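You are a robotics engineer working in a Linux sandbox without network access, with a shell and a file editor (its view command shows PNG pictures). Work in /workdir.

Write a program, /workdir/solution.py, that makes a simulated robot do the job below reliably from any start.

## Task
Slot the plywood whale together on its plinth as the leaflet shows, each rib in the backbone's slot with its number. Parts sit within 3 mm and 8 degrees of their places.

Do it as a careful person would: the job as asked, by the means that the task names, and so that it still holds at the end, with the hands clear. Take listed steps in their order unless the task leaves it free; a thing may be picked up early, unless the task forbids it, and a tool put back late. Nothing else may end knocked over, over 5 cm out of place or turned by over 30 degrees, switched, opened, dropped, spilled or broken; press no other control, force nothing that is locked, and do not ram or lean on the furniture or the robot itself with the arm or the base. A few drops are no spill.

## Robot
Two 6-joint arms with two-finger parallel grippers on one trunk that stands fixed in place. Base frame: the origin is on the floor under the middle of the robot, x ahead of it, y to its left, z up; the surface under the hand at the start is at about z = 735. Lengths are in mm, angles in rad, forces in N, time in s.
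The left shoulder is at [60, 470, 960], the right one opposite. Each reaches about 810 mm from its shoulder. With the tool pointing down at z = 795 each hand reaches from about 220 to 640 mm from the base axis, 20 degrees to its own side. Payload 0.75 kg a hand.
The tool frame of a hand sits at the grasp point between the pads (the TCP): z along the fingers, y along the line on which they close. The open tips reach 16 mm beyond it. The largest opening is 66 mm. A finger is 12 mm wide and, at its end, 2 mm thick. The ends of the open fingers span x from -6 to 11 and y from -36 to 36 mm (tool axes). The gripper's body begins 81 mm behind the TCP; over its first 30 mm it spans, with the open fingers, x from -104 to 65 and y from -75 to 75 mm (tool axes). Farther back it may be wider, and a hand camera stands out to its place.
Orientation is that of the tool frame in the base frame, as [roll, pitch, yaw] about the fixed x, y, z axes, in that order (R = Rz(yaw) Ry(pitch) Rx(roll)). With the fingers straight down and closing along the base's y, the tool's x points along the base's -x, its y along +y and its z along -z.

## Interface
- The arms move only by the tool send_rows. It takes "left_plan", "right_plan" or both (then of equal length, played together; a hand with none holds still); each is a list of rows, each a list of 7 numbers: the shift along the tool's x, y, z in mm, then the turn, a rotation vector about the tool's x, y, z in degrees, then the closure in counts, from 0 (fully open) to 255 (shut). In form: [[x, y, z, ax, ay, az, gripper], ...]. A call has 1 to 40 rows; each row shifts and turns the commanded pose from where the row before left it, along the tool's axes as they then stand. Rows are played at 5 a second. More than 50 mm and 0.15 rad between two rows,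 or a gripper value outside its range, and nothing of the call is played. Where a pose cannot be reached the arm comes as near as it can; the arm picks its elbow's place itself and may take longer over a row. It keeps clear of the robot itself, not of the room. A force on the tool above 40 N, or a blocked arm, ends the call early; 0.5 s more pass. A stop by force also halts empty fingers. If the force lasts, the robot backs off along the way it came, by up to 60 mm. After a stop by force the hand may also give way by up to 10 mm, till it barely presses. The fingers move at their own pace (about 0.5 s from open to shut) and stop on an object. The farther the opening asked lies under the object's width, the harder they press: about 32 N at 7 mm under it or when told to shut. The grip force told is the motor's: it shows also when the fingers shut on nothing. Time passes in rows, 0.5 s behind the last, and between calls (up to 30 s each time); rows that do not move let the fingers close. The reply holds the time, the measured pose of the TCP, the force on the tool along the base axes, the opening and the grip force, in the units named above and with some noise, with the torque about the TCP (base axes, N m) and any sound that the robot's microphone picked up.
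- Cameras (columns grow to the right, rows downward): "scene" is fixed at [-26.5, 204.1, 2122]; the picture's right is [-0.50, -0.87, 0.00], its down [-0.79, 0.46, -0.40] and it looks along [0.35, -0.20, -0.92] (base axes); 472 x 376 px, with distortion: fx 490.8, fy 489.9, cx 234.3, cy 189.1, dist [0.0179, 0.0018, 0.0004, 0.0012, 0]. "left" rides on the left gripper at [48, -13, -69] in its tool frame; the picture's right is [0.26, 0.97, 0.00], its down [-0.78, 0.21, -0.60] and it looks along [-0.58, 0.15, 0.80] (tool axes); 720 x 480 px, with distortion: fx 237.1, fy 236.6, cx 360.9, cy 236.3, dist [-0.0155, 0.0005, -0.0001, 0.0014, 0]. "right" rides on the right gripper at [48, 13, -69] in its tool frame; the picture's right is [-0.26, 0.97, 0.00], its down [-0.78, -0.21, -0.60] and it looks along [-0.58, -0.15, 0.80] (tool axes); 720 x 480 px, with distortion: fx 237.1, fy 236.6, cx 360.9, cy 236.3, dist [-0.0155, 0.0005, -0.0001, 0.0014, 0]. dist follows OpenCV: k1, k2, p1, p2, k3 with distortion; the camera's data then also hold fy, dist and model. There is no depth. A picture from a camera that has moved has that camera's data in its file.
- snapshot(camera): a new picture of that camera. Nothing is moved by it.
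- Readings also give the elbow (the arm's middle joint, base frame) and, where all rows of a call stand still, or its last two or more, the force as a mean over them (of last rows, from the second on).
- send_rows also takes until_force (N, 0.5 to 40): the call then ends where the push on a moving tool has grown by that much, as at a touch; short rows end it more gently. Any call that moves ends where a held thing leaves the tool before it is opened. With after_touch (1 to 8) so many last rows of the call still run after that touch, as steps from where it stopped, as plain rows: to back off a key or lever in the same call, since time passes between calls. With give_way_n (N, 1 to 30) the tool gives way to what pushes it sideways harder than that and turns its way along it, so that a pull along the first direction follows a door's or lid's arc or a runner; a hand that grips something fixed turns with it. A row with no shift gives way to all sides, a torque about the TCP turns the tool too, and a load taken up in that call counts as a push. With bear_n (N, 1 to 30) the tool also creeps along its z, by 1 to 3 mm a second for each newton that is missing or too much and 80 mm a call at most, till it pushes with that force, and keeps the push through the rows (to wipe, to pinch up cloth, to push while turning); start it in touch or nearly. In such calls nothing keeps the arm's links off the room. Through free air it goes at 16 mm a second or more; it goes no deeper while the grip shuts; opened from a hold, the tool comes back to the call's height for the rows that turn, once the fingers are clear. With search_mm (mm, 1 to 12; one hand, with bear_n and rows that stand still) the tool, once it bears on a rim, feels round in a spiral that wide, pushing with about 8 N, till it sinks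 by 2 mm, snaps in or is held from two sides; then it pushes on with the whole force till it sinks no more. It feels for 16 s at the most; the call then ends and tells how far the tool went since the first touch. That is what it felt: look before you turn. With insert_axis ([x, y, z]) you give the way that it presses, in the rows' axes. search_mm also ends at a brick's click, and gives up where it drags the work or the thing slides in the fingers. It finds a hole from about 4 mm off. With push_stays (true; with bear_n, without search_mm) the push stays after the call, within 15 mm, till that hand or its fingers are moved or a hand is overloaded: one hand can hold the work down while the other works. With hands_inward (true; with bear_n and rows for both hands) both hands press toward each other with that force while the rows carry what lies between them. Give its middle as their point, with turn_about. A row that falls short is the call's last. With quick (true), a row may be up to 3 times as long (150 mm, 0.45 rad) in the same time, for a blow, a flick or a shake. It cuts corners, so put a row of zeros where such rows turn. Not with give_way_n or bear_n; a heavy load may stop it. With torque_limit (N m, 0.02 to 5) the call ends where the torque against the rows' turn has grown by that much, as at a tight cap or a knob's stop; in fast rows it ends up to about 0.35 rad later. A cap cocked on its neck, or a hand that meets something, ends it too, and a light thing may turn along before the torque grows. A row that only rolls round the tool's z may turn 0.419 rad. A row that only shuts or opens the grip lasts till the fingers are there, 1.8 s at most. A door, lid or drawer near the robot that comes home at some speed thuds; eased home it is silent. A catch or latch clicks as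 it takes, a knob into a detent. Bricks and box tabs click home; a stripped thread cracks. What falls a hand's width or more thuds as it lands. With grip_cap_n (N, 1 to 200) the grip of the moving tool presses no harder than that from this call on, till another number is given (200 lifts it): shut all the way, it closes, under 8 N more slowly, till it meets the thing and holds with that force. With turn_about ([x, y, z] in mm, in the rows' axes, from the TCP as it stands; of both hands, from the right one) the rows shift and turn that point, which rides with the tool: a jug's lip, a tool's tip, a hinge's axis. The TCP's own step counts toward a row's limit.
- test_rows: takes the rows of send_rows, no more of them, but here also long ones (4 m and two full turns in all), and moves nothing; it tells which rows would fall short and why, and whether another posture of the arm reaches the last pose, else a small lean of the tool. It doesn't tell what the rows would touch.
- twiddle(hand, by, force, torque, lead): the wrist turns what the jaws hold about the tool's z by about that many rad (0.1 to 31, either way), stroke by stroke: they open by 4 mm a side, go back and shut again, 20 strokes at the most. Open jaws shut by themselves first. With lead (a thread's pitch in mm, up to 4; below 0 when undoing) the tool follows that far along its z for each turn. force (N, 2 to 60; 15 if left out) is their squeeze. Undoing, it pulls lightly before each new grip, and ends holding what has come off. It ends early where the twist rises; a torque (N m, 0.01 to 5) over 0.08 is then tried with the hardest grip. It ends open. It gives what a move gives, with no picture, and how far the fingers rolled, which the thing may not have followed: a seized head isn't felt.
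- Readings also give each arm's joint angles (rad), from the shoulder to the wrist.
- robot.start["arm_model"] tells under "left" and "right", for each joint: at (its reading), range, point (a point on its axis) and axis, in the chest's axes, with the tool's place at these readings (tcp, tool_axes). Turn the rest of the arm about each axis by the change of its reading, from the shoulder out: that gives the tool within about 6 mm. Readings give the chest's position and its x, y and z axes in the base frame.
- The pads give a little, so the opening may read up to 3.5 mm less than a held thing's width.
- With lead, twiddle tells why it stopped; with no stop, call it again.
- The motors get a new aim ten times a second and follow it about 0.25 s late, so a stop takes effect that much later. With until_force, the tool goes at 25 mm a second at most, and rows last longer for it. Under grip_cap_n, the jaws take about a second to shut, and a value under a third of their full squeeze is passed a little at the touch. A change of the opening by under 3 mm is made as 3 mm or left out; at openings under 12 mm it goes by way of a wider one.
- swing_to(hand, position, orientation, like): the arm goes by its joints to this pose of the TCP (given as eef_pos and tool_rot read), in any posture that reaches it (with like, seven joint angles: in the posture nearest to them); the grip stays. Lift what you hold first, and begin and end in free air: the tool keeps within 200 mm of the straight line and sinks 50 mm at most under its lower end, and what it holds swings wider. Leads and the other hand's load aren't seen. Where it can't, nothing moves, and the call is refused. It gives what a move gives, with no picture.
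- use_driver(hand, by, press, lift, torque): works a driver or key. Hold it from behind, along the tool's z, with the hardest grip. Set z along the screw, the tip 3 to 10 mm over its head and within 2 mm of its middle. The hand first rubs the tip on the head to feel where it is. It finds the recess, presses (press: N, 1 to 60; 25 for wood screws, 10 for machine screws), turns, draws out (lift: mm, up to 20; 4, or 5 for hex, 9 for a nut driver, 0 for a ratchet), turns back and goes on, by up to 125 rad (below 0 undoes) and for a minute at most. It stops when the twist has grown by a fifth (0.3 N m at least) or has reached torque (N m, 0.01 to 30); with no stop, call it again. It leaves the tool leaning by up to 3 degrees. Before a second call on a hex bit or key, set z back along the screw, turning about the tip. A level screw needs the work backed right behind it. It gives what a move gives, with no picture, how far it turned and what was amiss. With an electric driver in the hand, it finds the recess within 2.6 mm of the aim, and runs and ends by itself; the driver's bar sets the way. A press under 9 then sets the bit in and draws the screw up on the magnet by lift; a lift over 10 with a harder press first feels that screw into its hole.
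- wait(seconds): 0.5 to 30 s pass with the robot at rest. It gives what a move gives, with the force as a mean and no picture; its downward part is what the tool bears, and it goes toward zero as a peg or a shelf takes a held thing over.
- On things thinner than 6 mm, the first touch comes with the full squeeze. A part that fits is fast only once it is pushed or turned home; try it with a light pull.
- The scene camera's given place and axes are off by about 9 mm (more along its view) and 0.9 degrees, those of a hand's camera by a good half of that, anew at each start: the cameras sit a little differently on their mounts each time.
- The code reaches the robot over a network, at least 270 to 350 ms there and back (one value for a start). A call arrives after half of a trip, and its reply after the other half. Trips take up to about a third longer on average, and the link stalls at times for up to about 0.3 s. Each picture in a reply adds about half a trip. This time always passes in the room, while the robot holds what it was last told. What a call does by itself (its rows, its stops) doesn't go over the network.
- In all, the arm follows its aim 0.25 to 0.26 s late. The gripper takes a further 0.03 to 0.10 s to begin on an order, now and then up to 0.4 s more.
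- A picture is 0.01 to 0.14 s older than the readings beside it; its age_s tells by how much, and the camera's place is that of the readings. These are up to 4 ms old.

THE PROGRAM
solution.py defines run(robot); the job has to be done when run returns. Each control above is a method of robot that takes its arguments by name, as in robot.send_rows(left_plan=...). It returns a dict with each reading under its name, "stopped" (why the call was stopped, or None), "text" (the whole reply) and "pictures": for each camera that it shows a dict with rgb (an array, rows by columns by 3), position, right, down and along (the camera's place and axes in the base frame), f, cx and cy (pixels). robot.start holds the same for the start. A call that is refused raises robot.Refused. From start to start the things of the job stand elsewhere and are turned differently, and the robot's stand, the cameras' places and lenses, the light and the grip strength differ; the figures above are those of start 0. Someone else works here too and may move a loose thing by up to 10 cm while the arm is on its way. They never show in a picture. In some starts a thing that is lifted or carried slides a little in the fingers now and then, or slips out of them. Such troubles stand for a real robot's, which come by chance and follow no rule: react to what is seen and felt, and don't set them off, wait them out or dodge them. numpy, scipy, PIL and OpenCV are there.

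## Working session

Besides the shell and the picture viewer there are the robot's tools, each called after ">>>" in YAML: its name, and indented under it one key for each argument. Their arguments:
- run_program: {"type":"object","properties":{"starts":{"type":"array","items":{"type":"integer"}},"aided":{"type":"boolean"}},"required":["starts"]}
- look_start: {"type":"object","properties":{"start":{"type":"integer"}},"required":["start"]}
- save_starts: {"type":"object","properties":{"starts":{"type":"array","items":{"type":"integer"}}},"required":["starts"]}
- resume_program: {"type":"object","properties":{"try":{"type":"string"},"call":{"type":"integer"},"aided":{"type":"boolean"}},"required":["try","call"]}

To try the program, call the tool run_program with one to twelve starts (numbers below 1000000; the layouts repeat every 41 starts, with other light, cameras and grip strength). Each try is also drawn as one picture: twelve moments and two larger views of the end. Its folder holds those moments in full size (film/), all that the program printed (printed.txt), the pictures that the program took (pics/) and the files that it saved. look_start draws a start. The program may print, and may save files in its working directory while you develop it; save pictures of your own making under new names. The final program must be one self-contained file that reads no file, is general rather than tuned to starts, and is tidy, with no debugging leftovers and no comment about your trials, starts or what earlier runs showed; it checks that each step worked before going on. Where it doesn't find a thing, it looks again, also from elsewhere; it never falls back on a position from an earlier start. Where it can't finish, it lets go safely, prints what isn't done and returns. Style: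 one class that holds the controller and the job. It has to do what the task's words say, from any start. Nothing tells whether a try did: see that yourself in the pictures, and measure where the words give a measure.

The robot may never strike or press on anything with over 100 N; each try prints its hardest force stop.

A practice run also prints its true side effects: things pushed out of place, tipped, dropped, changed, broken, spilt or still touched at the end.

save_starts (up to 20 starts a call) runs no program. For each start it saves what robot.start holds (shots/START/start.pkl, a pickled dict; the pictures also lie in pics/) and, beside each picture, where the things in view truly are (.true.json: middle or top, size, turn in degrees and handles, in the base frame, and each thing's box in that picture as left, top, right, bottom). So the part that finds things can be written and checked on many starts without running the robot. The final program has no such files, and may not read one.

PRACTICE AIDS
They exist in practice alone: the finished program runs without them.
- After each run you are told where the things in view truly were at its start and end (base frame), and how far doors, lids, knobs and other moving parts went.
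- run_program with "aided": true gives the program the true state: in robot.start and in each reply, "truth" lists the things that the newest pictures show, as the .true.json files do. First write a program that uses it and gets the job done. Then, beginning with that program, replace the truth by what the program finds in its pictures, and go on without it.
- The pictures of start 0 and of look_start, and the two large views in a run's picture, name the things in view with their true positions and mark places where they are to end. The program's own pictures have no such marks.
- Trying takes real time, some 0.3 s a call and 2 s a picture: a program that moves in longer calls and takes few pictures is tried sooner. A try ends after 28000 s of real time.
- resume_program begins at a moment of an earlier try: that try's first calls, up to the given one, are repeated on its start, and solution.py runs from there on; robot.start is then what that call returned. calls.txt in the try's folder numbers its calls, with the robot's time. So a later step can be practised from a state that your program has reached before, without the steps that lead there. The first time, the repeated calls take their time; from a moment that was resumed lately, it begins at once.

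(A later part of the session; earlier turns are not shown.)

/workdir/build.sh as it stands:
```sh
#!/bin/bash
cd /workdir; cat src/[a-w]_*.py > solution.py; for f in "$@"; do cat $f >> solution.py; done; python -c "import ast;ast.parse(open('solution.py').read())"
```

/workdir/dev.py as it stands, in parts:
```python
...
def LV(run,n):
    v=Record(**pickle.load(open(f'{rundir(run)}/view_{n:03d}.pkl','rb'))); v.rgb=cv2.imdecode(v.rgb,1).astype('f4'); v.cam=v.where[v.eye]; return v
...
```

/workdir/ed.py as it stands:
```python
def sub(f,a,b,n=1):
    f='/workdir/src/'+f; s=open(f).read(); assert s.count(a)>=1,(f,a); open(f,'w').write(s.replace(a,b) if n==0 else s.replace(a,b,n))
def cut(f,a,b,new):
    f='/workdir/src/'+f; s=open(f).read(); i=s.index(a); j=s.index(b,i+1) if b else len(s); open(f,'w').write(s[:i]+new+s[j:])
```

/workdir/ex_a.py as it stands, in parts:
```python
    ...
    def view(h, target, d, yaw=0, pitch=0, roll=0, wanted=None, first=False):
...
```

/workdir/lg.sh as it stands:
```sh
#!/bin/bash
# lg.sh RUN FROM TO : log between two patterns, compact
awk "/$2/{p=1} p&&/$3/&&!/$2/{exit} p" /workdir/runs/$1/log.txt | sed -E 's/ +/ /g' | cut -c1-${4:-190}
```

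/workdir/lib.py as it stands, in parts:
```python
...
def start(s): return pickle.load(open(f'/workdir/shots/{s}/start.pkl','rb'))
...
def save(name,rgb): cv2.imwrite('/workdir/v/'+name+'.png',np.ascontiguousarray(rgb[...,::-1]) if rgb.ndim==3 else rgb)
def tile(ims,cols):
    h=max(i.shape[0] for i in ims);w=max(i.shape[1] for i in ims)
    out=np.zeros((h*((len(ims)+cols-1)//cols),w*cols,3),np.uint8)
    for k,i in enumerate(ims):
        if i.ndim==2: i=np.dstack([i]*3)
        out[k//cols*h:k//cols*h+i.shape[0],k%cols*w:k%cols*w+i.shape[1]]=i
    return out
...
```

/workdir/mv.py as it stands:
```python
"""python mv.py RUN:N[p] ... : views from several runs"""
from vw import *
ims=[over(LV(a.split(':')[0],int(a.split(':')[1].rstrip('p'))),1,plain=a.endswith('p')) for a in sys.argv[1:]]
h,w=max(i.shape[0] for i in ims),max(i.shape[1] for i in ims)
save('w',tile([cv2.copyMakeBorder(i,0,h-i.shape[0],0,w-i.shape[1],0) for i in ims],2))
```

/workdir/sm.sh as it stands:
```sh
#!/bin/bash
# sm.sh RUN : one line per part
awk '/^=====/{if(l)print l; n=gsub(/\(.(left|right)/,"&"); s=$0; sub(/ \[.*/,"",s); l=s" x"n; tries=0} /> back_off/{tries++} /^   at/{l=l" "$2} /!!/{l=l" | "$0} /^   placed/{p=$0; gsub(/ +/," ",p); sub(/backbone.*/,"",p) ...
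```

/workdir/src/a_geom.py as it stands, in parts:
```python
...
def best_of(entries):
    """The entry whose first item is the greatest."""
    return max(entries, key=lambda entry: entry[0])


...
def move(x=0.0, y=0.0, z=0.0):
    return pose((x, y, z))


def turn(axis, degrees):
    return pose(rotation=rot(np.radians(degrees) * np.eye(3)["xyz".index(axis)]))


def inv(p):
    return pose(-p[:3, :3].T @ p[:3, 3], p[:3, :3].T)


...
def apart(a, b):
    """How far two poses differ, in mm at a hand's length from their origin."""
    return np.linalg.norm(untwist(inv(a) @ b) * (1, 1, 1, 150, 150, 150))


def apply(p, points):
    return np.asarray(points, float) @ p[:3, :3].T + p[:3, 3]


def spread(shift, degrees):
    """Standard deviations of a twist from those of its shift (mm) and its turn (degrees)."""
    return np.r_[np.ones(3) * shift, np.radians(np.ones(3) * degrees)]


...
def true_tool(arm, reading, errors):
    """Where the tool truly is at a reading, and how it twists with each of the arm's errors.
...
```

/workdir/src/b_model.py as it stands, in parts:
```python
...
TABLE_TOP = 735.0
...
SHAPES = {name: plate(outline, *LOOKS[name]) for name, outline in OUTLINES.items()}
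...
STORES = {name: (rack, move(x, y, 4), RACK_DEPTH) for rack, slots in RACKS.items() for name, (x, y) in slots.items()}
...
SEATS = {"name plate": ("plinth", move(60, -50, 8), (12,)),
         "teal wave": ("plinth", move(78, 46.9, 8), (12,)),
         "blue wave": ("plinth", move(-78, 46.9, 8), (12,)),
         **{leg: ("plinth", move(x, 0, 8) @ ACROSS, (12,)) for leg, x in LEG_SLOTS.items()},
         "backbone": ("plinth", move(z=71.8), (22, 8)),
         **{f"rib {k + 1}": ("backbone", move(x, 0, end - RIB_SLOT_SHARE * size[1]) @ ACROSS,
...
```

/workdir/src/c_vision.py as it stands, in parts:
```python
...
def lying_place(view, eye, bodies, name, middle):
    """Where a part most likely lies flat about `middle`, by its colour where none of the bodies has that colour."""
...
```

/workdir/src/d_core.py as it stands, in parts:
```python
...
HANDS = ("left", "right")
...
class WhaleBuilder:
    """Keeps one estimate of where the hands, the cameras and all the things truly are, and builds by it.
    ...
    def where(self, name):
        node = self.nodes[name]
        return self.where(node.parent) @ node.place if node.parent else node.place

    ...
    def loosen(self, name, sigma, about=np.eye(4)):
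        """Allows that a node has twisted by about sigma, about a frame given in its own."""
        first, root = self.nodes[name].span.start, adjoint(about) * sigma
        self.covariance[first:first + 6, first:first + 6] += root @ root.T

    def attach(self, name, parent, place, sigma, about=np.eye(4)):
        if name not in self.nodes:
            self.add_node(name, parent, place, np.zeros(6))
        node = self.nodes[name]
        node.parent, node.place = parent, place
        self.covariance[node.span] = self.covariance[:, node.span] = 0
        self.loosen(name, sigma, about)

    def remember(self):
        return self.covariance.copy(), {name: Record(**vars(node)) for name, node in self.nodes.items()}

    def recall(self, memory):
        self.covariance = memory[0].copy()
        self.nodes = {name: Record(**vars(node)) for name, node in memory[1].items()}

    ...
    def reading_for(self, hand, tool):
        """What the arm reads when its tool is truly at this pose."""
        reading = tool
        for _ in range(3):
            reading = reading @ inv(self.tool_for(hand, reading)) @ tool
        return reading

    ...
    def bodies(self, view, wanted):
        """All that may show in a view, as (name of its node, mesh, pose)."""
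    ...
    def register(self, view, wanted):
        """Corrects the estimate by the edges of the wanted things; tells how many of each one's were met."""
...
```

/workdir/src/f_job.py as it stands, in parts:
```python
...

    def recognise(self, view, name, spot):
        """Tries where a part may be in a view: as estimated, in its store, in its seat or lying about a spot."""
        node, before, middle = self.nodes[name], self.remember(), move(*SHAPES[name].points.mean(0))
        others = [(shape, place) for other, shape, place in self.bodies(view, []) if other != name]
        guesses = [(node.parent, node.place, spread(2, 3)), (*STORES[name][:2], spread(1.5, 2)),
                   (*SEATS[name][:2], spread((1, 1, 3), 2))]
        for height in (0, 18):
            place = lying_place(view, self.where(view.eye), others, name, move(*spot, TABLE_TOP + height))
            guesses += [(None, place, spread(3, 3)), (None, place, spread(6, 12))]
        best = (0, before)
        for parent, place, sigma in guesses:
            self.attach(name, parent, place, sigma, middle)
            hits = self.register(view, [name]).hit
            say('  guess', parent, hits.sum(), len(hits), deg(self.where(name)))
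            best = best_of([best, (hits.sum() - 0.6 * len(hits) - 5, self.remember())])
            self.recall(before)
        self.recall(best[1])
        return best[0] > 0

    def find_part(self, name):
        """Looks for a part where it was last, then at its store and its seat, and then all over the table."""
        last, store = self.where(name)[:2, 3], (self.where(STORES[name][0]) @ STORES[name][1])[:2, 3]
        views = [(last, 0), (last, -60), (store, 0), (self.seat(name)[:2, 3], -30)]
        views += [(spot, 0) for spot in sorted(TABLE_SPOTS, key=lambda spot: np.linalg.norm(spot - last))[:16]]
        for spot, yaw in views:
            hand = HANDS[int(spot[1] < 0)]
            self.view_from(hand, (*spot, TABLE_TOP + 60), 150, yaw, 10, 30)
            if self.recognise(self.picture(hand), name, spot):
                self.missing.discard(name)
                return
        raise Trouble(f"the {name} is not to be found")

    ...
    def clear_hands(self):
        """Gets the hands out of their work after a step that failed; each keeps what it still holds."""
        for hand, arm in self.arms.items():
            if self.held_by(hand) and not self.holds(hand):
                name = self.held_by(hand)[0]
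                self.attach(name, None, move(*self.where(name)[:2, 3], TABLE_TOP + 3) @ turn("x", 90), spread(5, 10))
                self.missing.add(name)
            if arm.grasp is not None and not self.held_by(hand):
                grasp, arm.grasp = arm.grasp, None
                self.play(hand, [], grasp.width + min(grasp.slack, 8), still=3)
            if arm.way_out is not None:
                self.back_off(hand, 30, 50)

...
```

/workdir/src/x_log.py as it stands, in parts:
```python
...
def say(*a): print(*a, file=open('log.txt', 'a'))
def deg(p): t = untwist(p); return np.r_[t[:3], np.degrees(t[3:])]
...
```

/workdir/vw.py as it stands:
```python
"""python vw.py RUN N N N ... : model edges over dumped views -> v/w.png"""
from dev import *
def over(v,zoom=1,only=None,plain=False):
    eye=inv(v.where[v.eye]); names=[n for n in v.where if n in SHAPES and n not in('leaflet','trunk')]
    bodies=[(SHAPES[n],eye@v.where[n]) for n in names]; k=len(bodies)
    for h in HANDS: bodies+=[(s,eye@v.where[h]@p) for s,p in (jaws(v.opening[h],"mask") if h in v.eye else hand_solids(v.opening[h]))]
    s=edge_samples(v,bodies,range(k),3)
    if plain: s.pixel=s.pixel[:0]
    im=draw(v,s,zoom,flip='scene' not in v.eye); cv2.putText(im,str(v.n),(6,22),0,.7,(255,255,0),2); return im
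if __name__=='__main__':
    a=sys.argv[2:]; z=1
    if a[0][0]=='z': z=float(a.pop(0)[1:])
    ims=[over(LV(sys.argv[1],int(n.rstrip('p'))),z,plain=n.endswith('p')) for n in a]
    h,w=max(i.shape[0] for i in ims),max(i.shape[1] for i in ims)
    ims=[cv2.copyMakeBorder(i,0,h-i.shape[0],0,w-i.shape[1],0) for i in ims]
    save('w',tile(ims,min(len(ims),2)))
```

```bash
cd /workdir && export OMP_NUM_THREADS=1; ./lg.sh 034_start87 "===== teal wave" "XXXX" 170 | awk '/grip miss/{p=1} p' | head -64; ./lg.sh 033_start87 "===== hind leg" "TROUBLE" 200 | tail -8
```

```text
 grip miss [-0.01 0.12 -0.15 0.25 0.44 -0.11]
r t 371.6 at [ 494.5 -409.6 773. ] lag [ -1 -4 -4 -13 5 6] sag [ 0 8 -2 -10 5 4] F [-3.6, -0.5, 3.8] op 5.0 
 > back_off right 20.5 50
r t 373.1 at [ 494.5 -409.5 773.2] lag [ 0 8 -2 -11 6 4] sag [ 0 8 -2 -10 5 4] F [0.0, -0.3, -0.7] op 5.0 
 > advance right 6
r t 374.5 at [ 495.2 -409.8 777.2] lag [ -2 26 -12 -7 2 2] sag [ 0 8 -2 -10 5 4] F [7.4, -0.9, -5.5] op 5.0 
r t 376.0 at [ 494.9 -409.8 782. ] lag [-2 25 -9 -9 -1 3] sag [ 0 8 -2 -10 5 4] F [6.1, -1.1, -5.7] op 5.0 
r t 377.5 at [ 494.6 -409.6 788.1] lag [ -2 20 -4 -11 -4 7] sag [ 0 8 -2 -10 5 4] F [7.3, -0.4, -4.3] op 5.0 
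r t 379.0 at [ 493.5 -409.5 791.9] lag [ -1 25 5 -10 4 6] sag [ 0 8 -2 -10 5 4] F [-0.7, -0.4, -6.1] op 5.0 
r t 380.4 at [ 494.2 -409.4 792.9] lag [-1 25 0 -9 4 5] sag [ 0 8 -2 -10 5 4] F [0.9, -0.1, -5.5] op 5.0 
r t 382.9 at [ 495. -409.9 842.7] lag [0 0 0 0 0 0] sag [ 0 8 -2 -10 5 4] F [2.3, 0.4, -1.0] op 0.0 stopped in row 6 (right hand): the held thing left the tool; the comma
!! TROUBLE in back_off Trouble the right arm stopped short: stopped in row 6 (right hand): the held thing left the tool; the commanded pose is now the measured one
 > clear_hands
r t 384.6 at [ 494.3 -409.9 842.8] lag [ 0 0 -1 2 5 -3] sag [ 0 8 -2 -10 5 4] F [2.5, -0.1, 0.3] op 14.0 
 > survey_again
 > travel right
r t 391.5 at [ 302.3 -559. 999.6] lag [ 1 6 -4 -10 -3 10] sag [ 3 -6 2 -8 0 7] F [6.8, -1.4, 1.0] op 14.0 
found again plinth 0.82 [-3.18 -0. 0. 0. 0. 0. ]
found again rest 0.87 [-3.26 0. 0. 0. 0. 0. ]
found again block 0.89 [ 0.11 -2.93 0. 0. 0. 4.5 ]
found again left rack 0.81 [-6.4 0. 0. 0. 0. 0. ]
found again right rack 0.65 [3.64 0. 0. 0. 0. 1.5 ]
 > install teal wave
 > find_part teal wave
 > travel right 66
r t 397.7 at [ 430.8 -360.7 937.8] lag [ -3 -9 11 6 2 -10] sag [-4 3 4 5 0 -8] F [-4.8, -1.4, 0.1] op 65.9 
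 reg 44 right camera moved [ 0. -0. 0. 0. -0. 0.]
 guess None 0 0 [ 489.8 -359.58 738. 90. 0. 0. ]
 reg 44 right camera tealwave:15/57 moved [ 1.95 -0.61 0.09 -0.37 -0.09 0.06]
 guess right rack 15 57 [ 489.46 -360.85 739.08 -0.31 0.22 -84.3 ]
 reg 44 right camera tealwave:1/18 moved [-0.64 -1.69 0.17 -0.09 0.03 -0.35]
 guess plinth 1 18 [513.94 -15.49 743.06 -0.05 0.05 -86.7 ]
 reg 44 right camera tealwave:3/4 moved [ 2.55 -1.23 0.8 -0.04 -0.68 -1.16]
 guess None 3 4 [ 486.74 -397.87 738.99 -74.19 61.92 -63.18]
 reg 44 right camera tealwave:5/5 moved [ 2.55 -0.59 -0.48 -0.01 -0.73 -3.91]
 guess None 5 5 [ 485.97 -398.53 738.56 -76.02 60.31 -65.28]
 reg 44 right camera tealwave:22/66 moved [ 1.79 -0.9 0.57 0.02 0.18 -0.82]
 guess None 22 66 [ 476.53 -389.32 756.74 -73.56 62.68 -63.61]
 reg 44 right camera tealwave:23/71 moved [-1.34 -2.03 -0.32 -0.44 -1.47 -1.08]
 guess None 23 71 [ 475.49 -387.15 758. -74.8 61.59 -62.48]
 > travel right 66
r t 405.4 at [ 459.1 -407.7 938.8] lag [ -3 -10 9 5 2 -5] sag [-1 4 2 3 3 -4] F [-7.1, -0.9, -1.6] op 65.9 
 reg 45 right camera moved [-0. 0. 0. -0. -0. -0.]
 guess None 0 0 [ 489.8 -359.58 738. 90. 0. 0. ]
 reg 45 right camera tealwave:9/54 moved [-0.04 2.77 0.33 0.08 -0.32 1.04]
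 guess right rack 9 54 [ 491.98 -358.98 739.16 -0.26 -0.25 -83.34]
 reg 45 right camera tealwave:0/15 moved [ 0.23 0.31 -0.2 -0.07 0.07 -0.2 ]
 guess plinth 0 15 [515.13 -15.93 742.9 0. 0.12 -86.45]
 reg 45 right camera moved [ 0. 0. -0. 0. -0. -0.]
 guess None 0 0 [ 482. -380.25 738. -73.1 62.96 -62.96]
 reg 45 right camera moved [ 0. 0. -0. 0. -0. -0.]
 guess None 0 0 [ 482. -380.25 738. -73.1 62.96 -62.96]
 reg 45 right camera tealwave:21/71 moved [-0.25 0.06 -0.24 -0.56 0.07 -0.36]
 guess None 21 71 [ 473.85 -382.08 755.98 -73.74 63.18 -63.06]
 reg 45 right camera tealwave:24/85 moved [-0.58 -2.84 -0.33 -6.61 0.49 -1.2 ]
 guess None 24 85 [ 473.66 -381.75 758.85 -78.88 67.12 -61.32]
 > travel right 66
r t 412.9 at [ 435.3 -359.2 934.3] lag [-1 12 -5 4 1 -3] sag [-3 -1 2 6 0 -5] F [8.0, 2.4, 1.1] op 65.9 
 reg 46 right camera moved [-0. 0. 0. 0. -0. 0.]
 guess None 0 0 [ 489.8 -359.58 738. 90. 0. 0. ]
 reg 46 right camera tealwave:13/58 moved [ 1.54 -0.39 0.21 -0.13 -0.23 -0.11]
 guess right rack 13 58 [ 489.59 -360.37 739.13 -0.21 -0.05 -84.46]
 reg 46 right camera tealwave:1/14 moved [-0.31 0.71 0.69 0.02 -0.07 0.15]
 guess plinth 1 14 [515.41 -15.6 743.3 -0.1 -0.09 -86.11]
r t 675.8 at [ 701.6 -339.8 847.1] lag [-1 30 -2 -9 6 3] sag [-1 13 -9 -9 11 5] F [7.8, 2.4, -3.7] op 25.9 
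r t 677.9 at [ 699.9 -339.9 890.1] lag [-1 29 11 -6 1 -1] sag [-2 15 -6 -9 10 4] F [0.9, -0.2, -5.0] op 25.9 
 reg 74 right camera rightrack:82/82 hindleg:192/203 moved [-0.13 -0.24 -0.02 -0.04 0.02 0.06]
 shares
 in hand [ 0.34 -0.15 1.11 -0.17 -1.48 0.02]
 > set_in right hind leg
 > travel right
r t 686.1 at [466.6 22.9 912.1] lag [0 0 0 0 0 0] sag [-2 15 -6 -9 10 4] F [-5.3, -5.3, -1.5] op 0.0 stopped in row 30 (right hand): the held thing left the tool; the commanded pose is now the measure
```

```bash
cd /workdir && for s in 85 92 99 83 84 88 93; do echo $s; grep crossed runs/034_start$s/log.txt | tr -d '[]' | awk '{printf "%.1f,%.1f,%.1f  ", $2,$4,$6}'; echo; done; ./sm.sh 034_start93 200 | grep -A2 "rib 9"
```

```text
85
0.3,0.6,-0.1  -0.2,0.5,-0.3  -0.2,-0.2,-0.3  0.2,-0.1,-0.3  -0.4,-0.1,-0.3  -0.7,-0.0,1.1  -0.2,0.6,0.3  0.2,0.3,-0.2  -0.0,0.2,-0.3  -0.1,0.2,0.2  0.1,0.5,0.0  -0.7,0.1,0.8  -0.6,0.0,0.9  -1.0,2.9,-1.9  -0.0,0.6,0.0  -0.3,0.0,0.3  -1.0,0.3,-0.5  -1.3,0.2,-0.6  -0.0,-0.4,-0.9  
92
-0.4,-0.0,0.1  0.1,-0.3,0.9  -1.0,0.2,0.2  0.2,-0.3,0.2  0.0,0.0,-0.6  0.3,0.1,-0.2  0.8,0.2,-0.4  0.2,0.4,-0.1  -0.0,0.1,0.1  -0.5,0.0,0.8  -0.6,-0.1,0.3  -0.3,-0.3,0.5  -0.5,-0.1,0.4  0.1,0.2,0.1  0.2,0.2,0.1  -0.1,-0.4,0.2  -0.3,0.1,-0.1  0.3,-0.2,0.3  -0.4,-0.5,0.2  
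99
-0.2,0.9,-0.3  0.2,-0.0,-0.1  -0.0,-0.1,-0.2  0.1,0.0,-0.5  0.2,-0.6,0.4  0.5,-0.1,0.4  -0.1,-0.4,1.0  -0.0,-0.2,-0.0  0.1,-0.3,-0.2  -0.2,-0.1,-0.1  -0.3,0.1,0.4  0.2,-0.3,-0.1  -0.4,-0.1,0.8  0.2,-0.7,-0.3  0.2,-0.6,0.1  -0.7,-0.0,1.0  0.7,-0.3,0.8  -0.6,-0.5,-1.2  0.0,0.9,-0.1  0.3,-0.3,-1.1  
83
-1.0,0.7,-1.0  -0.5,0.7,-0.4  0.1,1.8,-1.1  -0.3,0.1,0.2  0.5,-0.0,-0.7  0.1,-0.8,0.1  -0.3,-0.1,-0.2  -0.0,0.9,0.1  -0.2,-0.0,-0.2  -0.7,0.6,0.3  -0.5,0.9,-0.0  -0.5,0.9,0.5  -0.3,0.3,0.3  -0.4,0.1,0.1  -0.1,0.3,0.6  -0.5,0.1,-0.1  -0.7,0.3,-0.4  0.2,0.3,0.2  0.1,0.1,-0.2  0.3,-0.3,-0.2  
84
-0.0,-0.1,0.1  -0.7,0.5,-0.0  -1.1,0.5,-0.2  0.7,-0.3,-0.0  0.4,-0.7,0.1  -0.1,-0.4,-0.0  -0.0,0.2,0.2  -0.3,-0.0,1.9  0.5,0.1,0.0  -0.9,0.0,0.7  0.1,0.4,0.3  -0.9,-0.1,1.2  -0.3,-0.3,0.2  0.5,-0.4,-0.6  -0.1,0.1,2.1  -0.2,0.2,-0.7  -0.2,0.4,0.6  0.2,0.2,-0.1  0.1,0.1,0.6  0.3,-0.3,-0.7  
88
-0.1,-0.2,-0.5  0.0,0.2,-0.3  0.4,0.1,0.4  -0.3,0.2,-0.6  0.3,-0.8,-0.1  -0.1,0.0,0.6  -0.1,0.0,-0.0  -0.3,0.7,0.2  -0.2,-0.1,-0.4  -0.5,0.4,0.3  -0.7,0.5,0.5  0.5,0.3,-0.4  -0.1,0.4,0.0  -0.1,0.2,-0.0  -0.0,0.2,0.6  -0.1,0.2,0.4  0.1,0.2,0.7  -0.2,0.3,-0.4  0.1,-0.3,-0.1  
93
-0.8,0.8,-0.5  -0.4,0.5,1.4  -0.8,-0.5,-0.0  0.3,6.2,0.0  0.4,-0.3,-0.9  0.0,-0.3,-0.4  0.3,-0.4,-0.0  -0.1,-0.2,-0.3  -0.2,4.6,1.2  -0.1,-0.5,0.6  -0.3,0.1,0.2  -0.3,5.2,2.5  -0.7,-0.4,3.1  0.3,-0.0,-0.6  -0.4,0.1,-0.2  -0.6,0.5,1.0  -0.4,-2.5,3.4  -1.2,4.3,1.6  0.3,0.5,0.0  0.2,0.4,-0.8  0.4,-0.7,0.9  
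rib 9 x1 49 32 21 10 1 placed [ 0.08 -0.03 -0.03 0.23 0.48 0.08] 
rib 10 x1 43 29 18 18 43 29 18 18 | !! TROUBLE in set_in Trouble the rib 10 does not go into its seat
rib 10 x1 43 29 18 7 1 placed [ 0.09 -0.03 -0.16 0.22 0.5 0.09] 
```

```bash
cd /workdir && export OMP_NUM_THREADS=1 && python mv.py 034_start87:44p 034_start87:45p 034_start87:46p 034_start87:47p; ./lg.sh 034_start93 "===== rib 10" "TROUBLE" 150 | grep -v "^[lr] t\|reg\|shares$\|advance" | head -40
```

```text
===== rib 10 [('right', array([ 9.5 , 0. , 48.91, -0. , -150. , -0. ]), 6.0)]
 > pick right rib 10
 > travel left
 > travel right 24.0
 > grip right rib 10
 grip miss [-0.49 0.02 1.85 -0.04 -0.39 0.13]
 > back_off right 20.5 50
 in hand [ 0.8 0.03 -2.09 -0.35 0.25 -0.19]
 > set_in right rib 10
 > travel right
 across 30
 in hand [ 0.95 0.01 -2.16 -0.19 -0.53 -0.16]
 > travel left 66
 shares rib10:0.60/37
 crossed [-0.57 -0.01 0.51 0.01 0.98 0.02]
 > steady rib 10
 steadying True
 > travel left 0
 steady miss [ 0.81 -0.04 0.48 0.3 0.15 -0.2 ]
 in hand [ 0.36 -0.03 -1.65 -0.05 0.45 -0.13]
 shares rib10:0.67/51
 in hand [ 1.89 -0.04 -0.16 -0.02 -3.93 -0.07]
 shares rib10:0.52/40
 in hand [ 1.83 -0.05 -0.09 0.02 -3.75 -0.04]
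 at 43 [ 0.16 0.64 -0.25 0.66 -0.37 -0.46] seat off [ 0.48 -0.56 -0.07]
 shares rib10:0.50/44
 in hand [ 1.44 -0.07 -0.07 0.02 -3.81 -0.07]
 at 29 [ 0.33 0.16 0.3 0.4 -0.48 -0.69] seat off [ 0.56 -0.87 0.13]
 shares rib10:0.53/45
 in hand [ 1.49 -0.09 0.82 0.02 -3.09 -0.06]
 at 18 [-1.66 -0.42 4.57 0.16 1.5 -0.39] seat off [ 1.41 0.71 -0.12]
 shares rib10:0.51/47
 in hand [ 1.41 -0.11 1.05 -0.01 -3.01 -0.08]
 at 18 [-2.11 -0.5 4.37 -0.03 0.98 0.06] seat off [ 1.7 0.92 -0.37]
 > back_off right 24.59213464155289 20
 in hand [ 1.62 -0.17 0.95 -0.03 -3.85 0.01]
 shares rib10:0.53/41
 in hand [ 1.53 -0.18 1.02 -0.02 -3.87 0.04]
 shares rib10:0.53/45
 in hand [ 1.47 -0.2 1.14 -0.02 -3.87 0.06]
```

View /workdir/v/w.png

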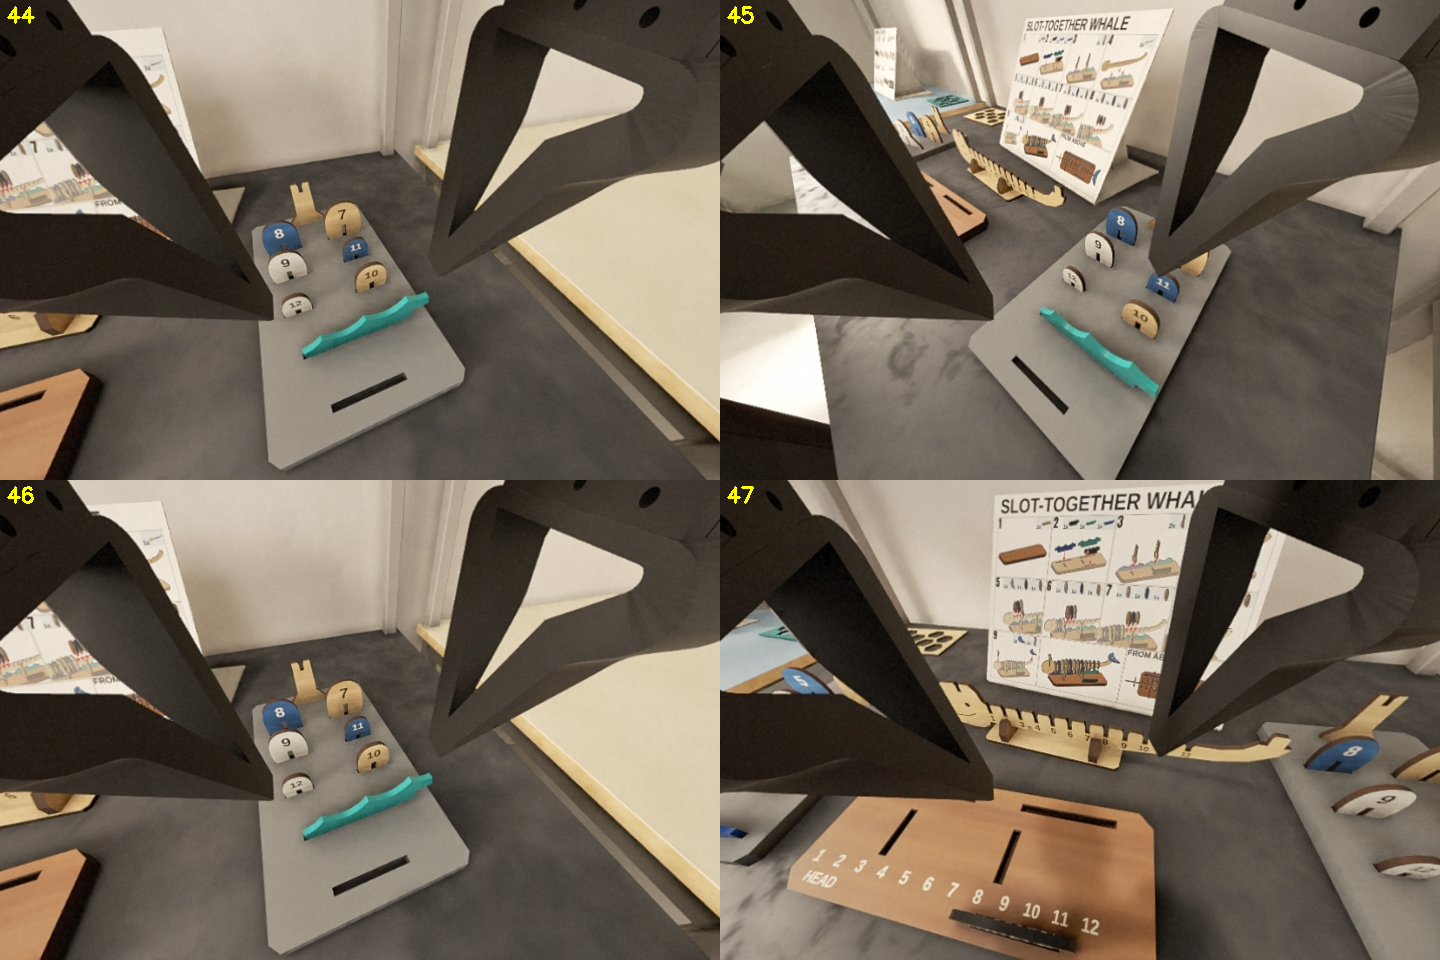

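```bash
cd /workdir && export OMP_NUM_THREADS=1 && cat dev.py | cut -c1-200; sed -n 292,320p src/c_vision.py; cat src/y_drop.py | cut -c1-200; for d in runs/032_*; do echo $d $(grep -c "not to be found" $d/log.txt) $(tail -1 $d/printed.txt | cut -c1-80); done
```

```text
import sys
from lib import *
exec(''.join(open(f).read() for f in sorted(glob.glob('/workdir/src/[a-w]_*.py'))))
np.set_printoptions(precision=2,suppress=True,linewidth=170)
_o=open('/workdir/old/dev1.py').read(); exec(_o[_o.index('def V('):_o.index('def calib_mount')].replace("getattr(s,'support',np.ones(len(P)))","getattr(s,'support',getattr(s,'hit',np.ones(len(P))))"))
def rundir(run): return glob.glob(f'/workdir/runs/{run:03d}_*' if isinstance(run,int) else f'/workdir/runs/{run}')[0]
def LV(run,n):
    v=Record(**pickle.load(open(f'{rundir(run)}/view_{n:03d}.pkl','rb'))); v.rgb=cv2.imdecode(v.rgb,1).astype('f4'); v.cam=v.where[v.eye]; return v
def show(v,gamma=.8,flip=True):
    im=(255*(v.rgb/255)**gamma).astype('u1'); im=np.ascontiguousarray(im[::-1,::-1] if flip and 'scene' not in v.eye else im); cv2.putText(im,str(v.n),(6,22),0,.7,(0,255,0),2); return im
def say(*a): print(*a)
def deg(p): t = untwist(p); return np.r_[t[:3], np.degrees(t[3:])]
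def fitpart(v,name,place,shape=None,sig=spread(6,3),extra=(),reaches=(30,12,6,3,3)):
    """6-dof fit of one mesh; place: model->camera"""
    shape=shape or SHAPES[name]; c=move(*shape.points.mean(0)); gain=adjoint(c)*sig; state=np.zeros(6)
    for r in reaches:
        s=refine(v,[(shape,place)]+list(extra),[0],{0:gain},state,r); place=place@twist(gain@(s.state-state)); state=s.state
    return place,s
def grain(shape):
    """A little noise, so that a blank stretch of table is like nothing."""
    return np.random.default_rng(0).normal(0, 0.35, shape).astype("f4")


def lying_place(view, eye, bodies, name, middle):
    """Where a part most likely lies flat about `middle`, by its colour where none of the bodies has that colour."""
    material, cell, half = LOOKS[name][0], 2.0, (100, 100) if name != "backbone" else (200, 200)
    plane, drawn = middle @ move(z=6), render(view, [(shape, inv(eye) @ place) for shape, place in bodies])
    taken = cv2.dilate((drawn.materials[drawn.face_at] == material).astype("f4"), np.ones((5, 5)))
    picture, inside = flattened(view, inv(eye) @ plane, half, cell)
    taken = flattened(Record(**{**vars(view), "rgb": taken}), inv(eye) @ plane, half, cell)[0]
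    like = (likeness(picture, np.full(inside.shape, material), 1.0) * inside * (1 - taken)).astype("f4")
    outline = np.insert(OUTLINES[name], 1, 0, axis=1)
    centre = move(*-(outline.min(0) + outline.max(0)) / 2)
    size = int(np.linalg.norm(apply(centre, outline), axis=1).max() / cell) + 6
    best = (-np.inf, None)
    for angle, face in product(np.arange(0, 360, 500 / size ** 1.2), (90, -90) if name == "backbone" else (-90,)):
        lying, mask = turn("z", angle) @ turn("x", face) @ centre, np.zeros((2 * size + 1, 2 * size + 1), "u1")
        cv2.fillPoly(mask, [np.round(apply(lying, outline)[:, :2] / cell + size).astype(np.int32)], 1)
        ring = cv2.dilate(mask, np.ones((7, 7), "u1")) - mask
        _, score, _, at = cv2.minMaxLoc(cv2.filter2D(like, -1, (mask / mask.sum() - ring / ring.sum()).astype("f4"),
                                                     borderType=cv2.BORDER_CONSTANT))
        if score > best[0]:
            best = (score, middle @ move(*(np.array(at) - half) * cell, 3) @ lying)
    return best[1]

import zlib
_Dev = Dev
class Dev(_Dev):
    victims = None
    def set_in(self, hand, name, turned):
        if self.victims is None:
            self.rng = np.random.default_rng(zlib.crc32(self.robot.start["pictures"]["left"]["rgb"].tobytes()))
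            self.victims = set(self.rng.choice([n for n in SEATS], 3, replace=False).tolist()); say('victims', self.victims)
        self.drop = hand if name in self.victims else None
        self.victims.discard(name)
        return super().set_in(hand, name, turned)
    def play(self, hand, commands, *a, **k):
        if getattr(self, 'drop', None) == hand and len(commands) > 3:
            self.drop = None
            n = max(1, int(self.rng.uniform(0.1, 0.8) * len(commands)))
            super().play(hand, commands[:n], *a, **k)
            r = self.robot.send_rows(**{hand + '_plan': [[0] * 7] * 4 + [[0] * 6 + [255]] * 3})
            self.take_readings(r)
            say('!! DROPPED', self.held_by(hand), self.where(hand)[:3, 3], r['stopped'])
            raise Trouble('dropped on purpose')
        return super().play(hand, commands, *a, **k)
runs/032_start42 0 Not in place: fluke, spout.
runs/032_start43 1 Not in place: backbone, rib 1, rib 2, rib 3, rib 4, rib 5, rib 6, rib 7, rib 8,
runs/032_start47 5 Not in place: name plate, teal wave, blue wave, front leg, hind leg, backbone, r
runs/032_start54 0 The whale is built.
runs/032_start55 0 Not in place: name plate, teal wave, blue wave, front leg, hind leg, backbone, r
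runs/032_start56 0 Not in place: rib 3, rib 4, rib 5, rib 6, rib 7, rib 8, rib 9, rib 10, rib 11, r
```

```bash
cd /workdir && export OMP_NUM_THREADS=1 && python - <<'E'
from ed import *
cut('f_job.py','    def recognise(','    def find_part','''    def recognise(self, view, name, spot):
        """Tries where a part may be in a view: as estimated, in its store or its seat, askew there, or fallen near a spot."""
        node, before, middle = self.nodes[name], self.remember(), move(*SHAPES[name].points.mean(0))
        others = [(shape, place) for other, shape, place in self.bodies(view, []) if other != name]
        guesses = [(node.parent, node.place, spread(2, 3)), (*STORES[name][:2], spread(1.5, 2)),
                   (*SEATS[name][:2], spread((1, 1, 3), 2))]
        for (parent, place, _), along in product((STORES[name], SEATS[name]), (-22, 0, 22)):
            guesses.append((None, self.where(parent) @ place @ move(along, 0, 6), spread((7, 1, 4), (3, 7, 1))))
        for height in (0, 18):
            place = lying_place(view, self.where(view.eye), others, name, move(*spot, TABLE_TOP + height))
            guesses += [(None, place, spread(3, 3)), (None, place, spread(6, 12)),
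                        (None, move(z=height) @ self.where(name), spread(8, 8))]
        best = (0, before)
        for parent, place, sigma in guesses:
            self.attach(name, parent, place, sigma, middle)
            hits = self.register(view, [name]).hit
            say('  guess', parent, hits.sum(), len(hits), deg(self.where(name)))
            best = best_of([best, ((hits.sum() - 0.6 * len(hits) - 5) * (1 if parent else 0.7), self.remember())])
            self.recall(before)
        self.recall(best[1])
        return best[0] > 0

''')
sub('f_job.py','''                self.attach(name, None, move(*self.where(name)[:2, 3], TABLE_TOP + 3) @ turn("x", 90), spread(5, 10))
''','''                fall = apply(self.where(name), SHAPES[name].points)[:, 2].min() - TABLE_TOP
                self.attach(name, None, move(z=-fall) @ self.where(name), spread(5, 10))
''')
E
cat > rc.py <<'E'
"""python rc.py RUN NAME N...: recognise offline"""
from vw import *
def restore(v):
    b=WhaleBuilder.__new__(WhaleBuilder); b.arms=v.before[1]; b.recall(v.before[0]); b.missing=set(); return b
if __name__=='__main__':
    name=sys.argv[2]; ims=[]
    for n in sys.argv[3:]:
        v=LV(sys.argv[1],int(n)); b=restore(v); p=b.where(name)
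        ok=b.recognise(v,name,p[:2,3]); print(n,ok,b.nodes[name].parent,deg(b.where(name)))
        v.where={k:b.where(k) for k in b.nodes}; ims.append(over(v))
    save('w',tile(ims,2))
E
python rc.py 034_start87 "teal wave" 44 45 | sed -E 's/ +/ /g'
```

```text
Traceback (most recent call last):
  File "/workdir/rc.py", line 8, in <module>
    v=LV(sys.argv[1],int(n)); b=restore(v); p=b.where(name)
                                ~~~~~~~^^^
  File "/workdir/rc.py", line 4, in restore
    b=WhaleBuilder.__new__(WhaleBuilder); b.arms=v.before[1]; b.recall(v.before[0]); b.missing=set(); return b
                                                 ^^^^^^^^
AttributeError: 'types.SimpleNamespace' object has no attribute 'before'
```

```bash
cd /workdir && export OMP_NUM_THREADS=1 && cat > rc.py <<'E'
"""python rc.py RUN NAME N...: recognise offline"""
from vw import *
def restore(run,n):
    v=LV(run,n); k=n
    while not hasattr(LV(run,k),'before'): k-=1
    u=LV(run,k); b=WhaleBuilder.__new__(WhaleBuilder); b.arms=u.before[1]; b.recall(u.before[0]); b.missing=set()
    if k!=n:
        for h,arm in b.arms.items():
            arm.reading=b.reading_for(h,v.where[h]); nd=b.nodes[h]; nd.place,nd.basis=true_tool(arm,arm.reading,nd.errors); b.loosen(h,spread(.7,.3)); arm.opening=v.opening[h]
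        for m,nd in b.nodes.items():
            if m in SHAPES and nd.parent in HANDS and apart(b.where(m),v.where[m])>10: nd.parent=None
        for m,nd in b.nodes.items():
            if m in SHAPES: nd.place=inv(v.where[nd.parent])@v.where[m] if nd.parent else v.where[m]
    return b,v
if __name__=='__main__':
    name=sys.argv[2]; ims=[]
    for n in sys.argv[3:]:
        b,v=restore(sys.argv[1],int(n)); p=b.where(name)
        ok=b.recognise(v,name,p[:2,3]); print(n,ok,b.nodes[name].parent,deg(b.where(name)))
        v.where={k:b.where(k) for k in b.nodes}; ims.append(over(v))
    save('w',tile(ims,2))
E
python rc.py 034_start87 "teal wave" 44 45 | sed -E 's/ +/ /g'
```

```text
 guess right rack 0 0 [ 489.8 -359.58 738. 90. 0. -0. ]
 guess right rack 13 59 [ 489.56 -359.83 739.08 -0.42 -0.17 -84.61]
 guess plinth 0 18 [514.97 -15.73 742.68 0.12 0.07 -86.45]
 guess None 28 55 [ 487.3 -336.54 742.7 -5.74 -6.23 -84.11]
 guess None 17 62 [ 489.11 -358.75 744.97 0.42 2.1 -84.55]
 guess None 54 58 [ 491.89 -383.2 746.13 -6.88 -6.6 -84.18]
 guess None 0 11 [513.72 6.61 748.91 0.83 0.29 -86.31]
 guess None 1 17 [514.98 -15.17 748.88 1.58 1.74 -86.33]
 guess None 0 22 [516.37 -37.15 747.92 0.68 0.47 -86.34]
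 guess None 3 4 [ 486.77 -397.28 738.73 -74.03 61.99 -62.92]
 guess None 5 5 [ 485.97 -398.52 738.56 -76.02 60.31 -65.31]
 guess None 0 0 [ 489.8 -359.58 738. 90. 0. -0. ]
 guess None 21 74 [ 476.59 -389.4 756.77 -73.56 62.56 -63.67]
 guess None 25 73 [ 475.44 -387.29 757.84 -74.21 61.14 -62.35]
 guess None 3 73 [ 489.23 -363.35 756.02 90.7 -1.41 -0.93]
44 True None [ 491.89 -383.2 746.13 -6.88 -6.6 -84.18]
 guess right rack 0 0 [ 489.8 -359.58 738. 90. 0. -0. ]
 guess right rack 7 52 [ 490.48 -358.81 739.4 0.01 0.12 -84.03]
 guess plinth 0 16 [515.05 -15.81 742.95 -0.01 0.1 -86.4 ]
 guess None 18 41 [ 487.57 -337.95 743.86 -5.35 -6.22 -83.98]
 guess None 10 53 [ 489.85 -359.95 745.77 -1.5 -1.09 -84.11]
 guess None 41 54 [ 491.74 -382.62 745.65 -6.67 -5.79 -83.98]
 guess None 0 13 [513.78 5.19 748.39 1.56 1.37 -86.29]
 guess None 0 16 [515.22 -17.11 748.48 0.39 0.17 -86.2 ]
 guess None 0 19 [516.67 -39.59 748.13 0.61 0.42 -86.24]
 guess None 0 0 [ 482. -380.25 738. -73.1 62.96 -62.96]
 guess None 0 0 [ 482. -380.25 738. -73.1 62.96 -62.96]
 guess None 0 0 [ 489.8 -359.58 738. 90. 0. -0. ]
 guess None 24 72 [ 473.93 -382. 755.97 -73.97 63.47 -63.19]
 guess None 24 84 [ 473.63 -381.81 758.62 -78.63 66.9 -61.36]
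 guess None 1 84 [ 488.2 -356.64 757.16 89.41 -0.95 -3.76]
45 True None [ 491.74 -382.62 745.65 -6.67 -5.79 -83.98]
```

```bash
cd /workdir && export OMP_NUM_THREADS=1 && cat > src/y_move.py <<'E'

_Dev2 = Dev
class Dev(_Dev2):
    movers = None
    def bring(self, name):
        if self.movers is None:
            self.rng2 = np.random.default_rng(1 + zlib.crc32(self.robot.start["pictures"]["left"]["rgb"].tobytes()))
            self.movers = set(self.rng2.choice([n for n in SEATS], 2, replace=False).tolist()); say('movers', self.movers)
        if name in self.movers:
            self.movers.discard(name)
            thing = STORES[name][0] if self.rng2.random() < 0.6 else "plinth"
            a, r, t = self.rng2.uniform(0, 6.28), self.rng2.uniform(20, 100), self.rng2.uniform(-15, 15)
            self.nodes[thing].place = move(r * np.cos(a), r * np.sin(a)) @ self.where(thing) @ turn("z", t)
            say('!! MOVED', thing, round(r * np.cos(a)), round(r * np.sin(a)), round(t))
        return super().bring(name)
E
sed -i 's/\[n for n in SEATS\], 3, replace/[n for n in SEATS], 2, replace/' src/y_drop.py; ./build.sh src/x_log.py src/y_drop.py src/y_move.py
```

```text
(no output)
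```

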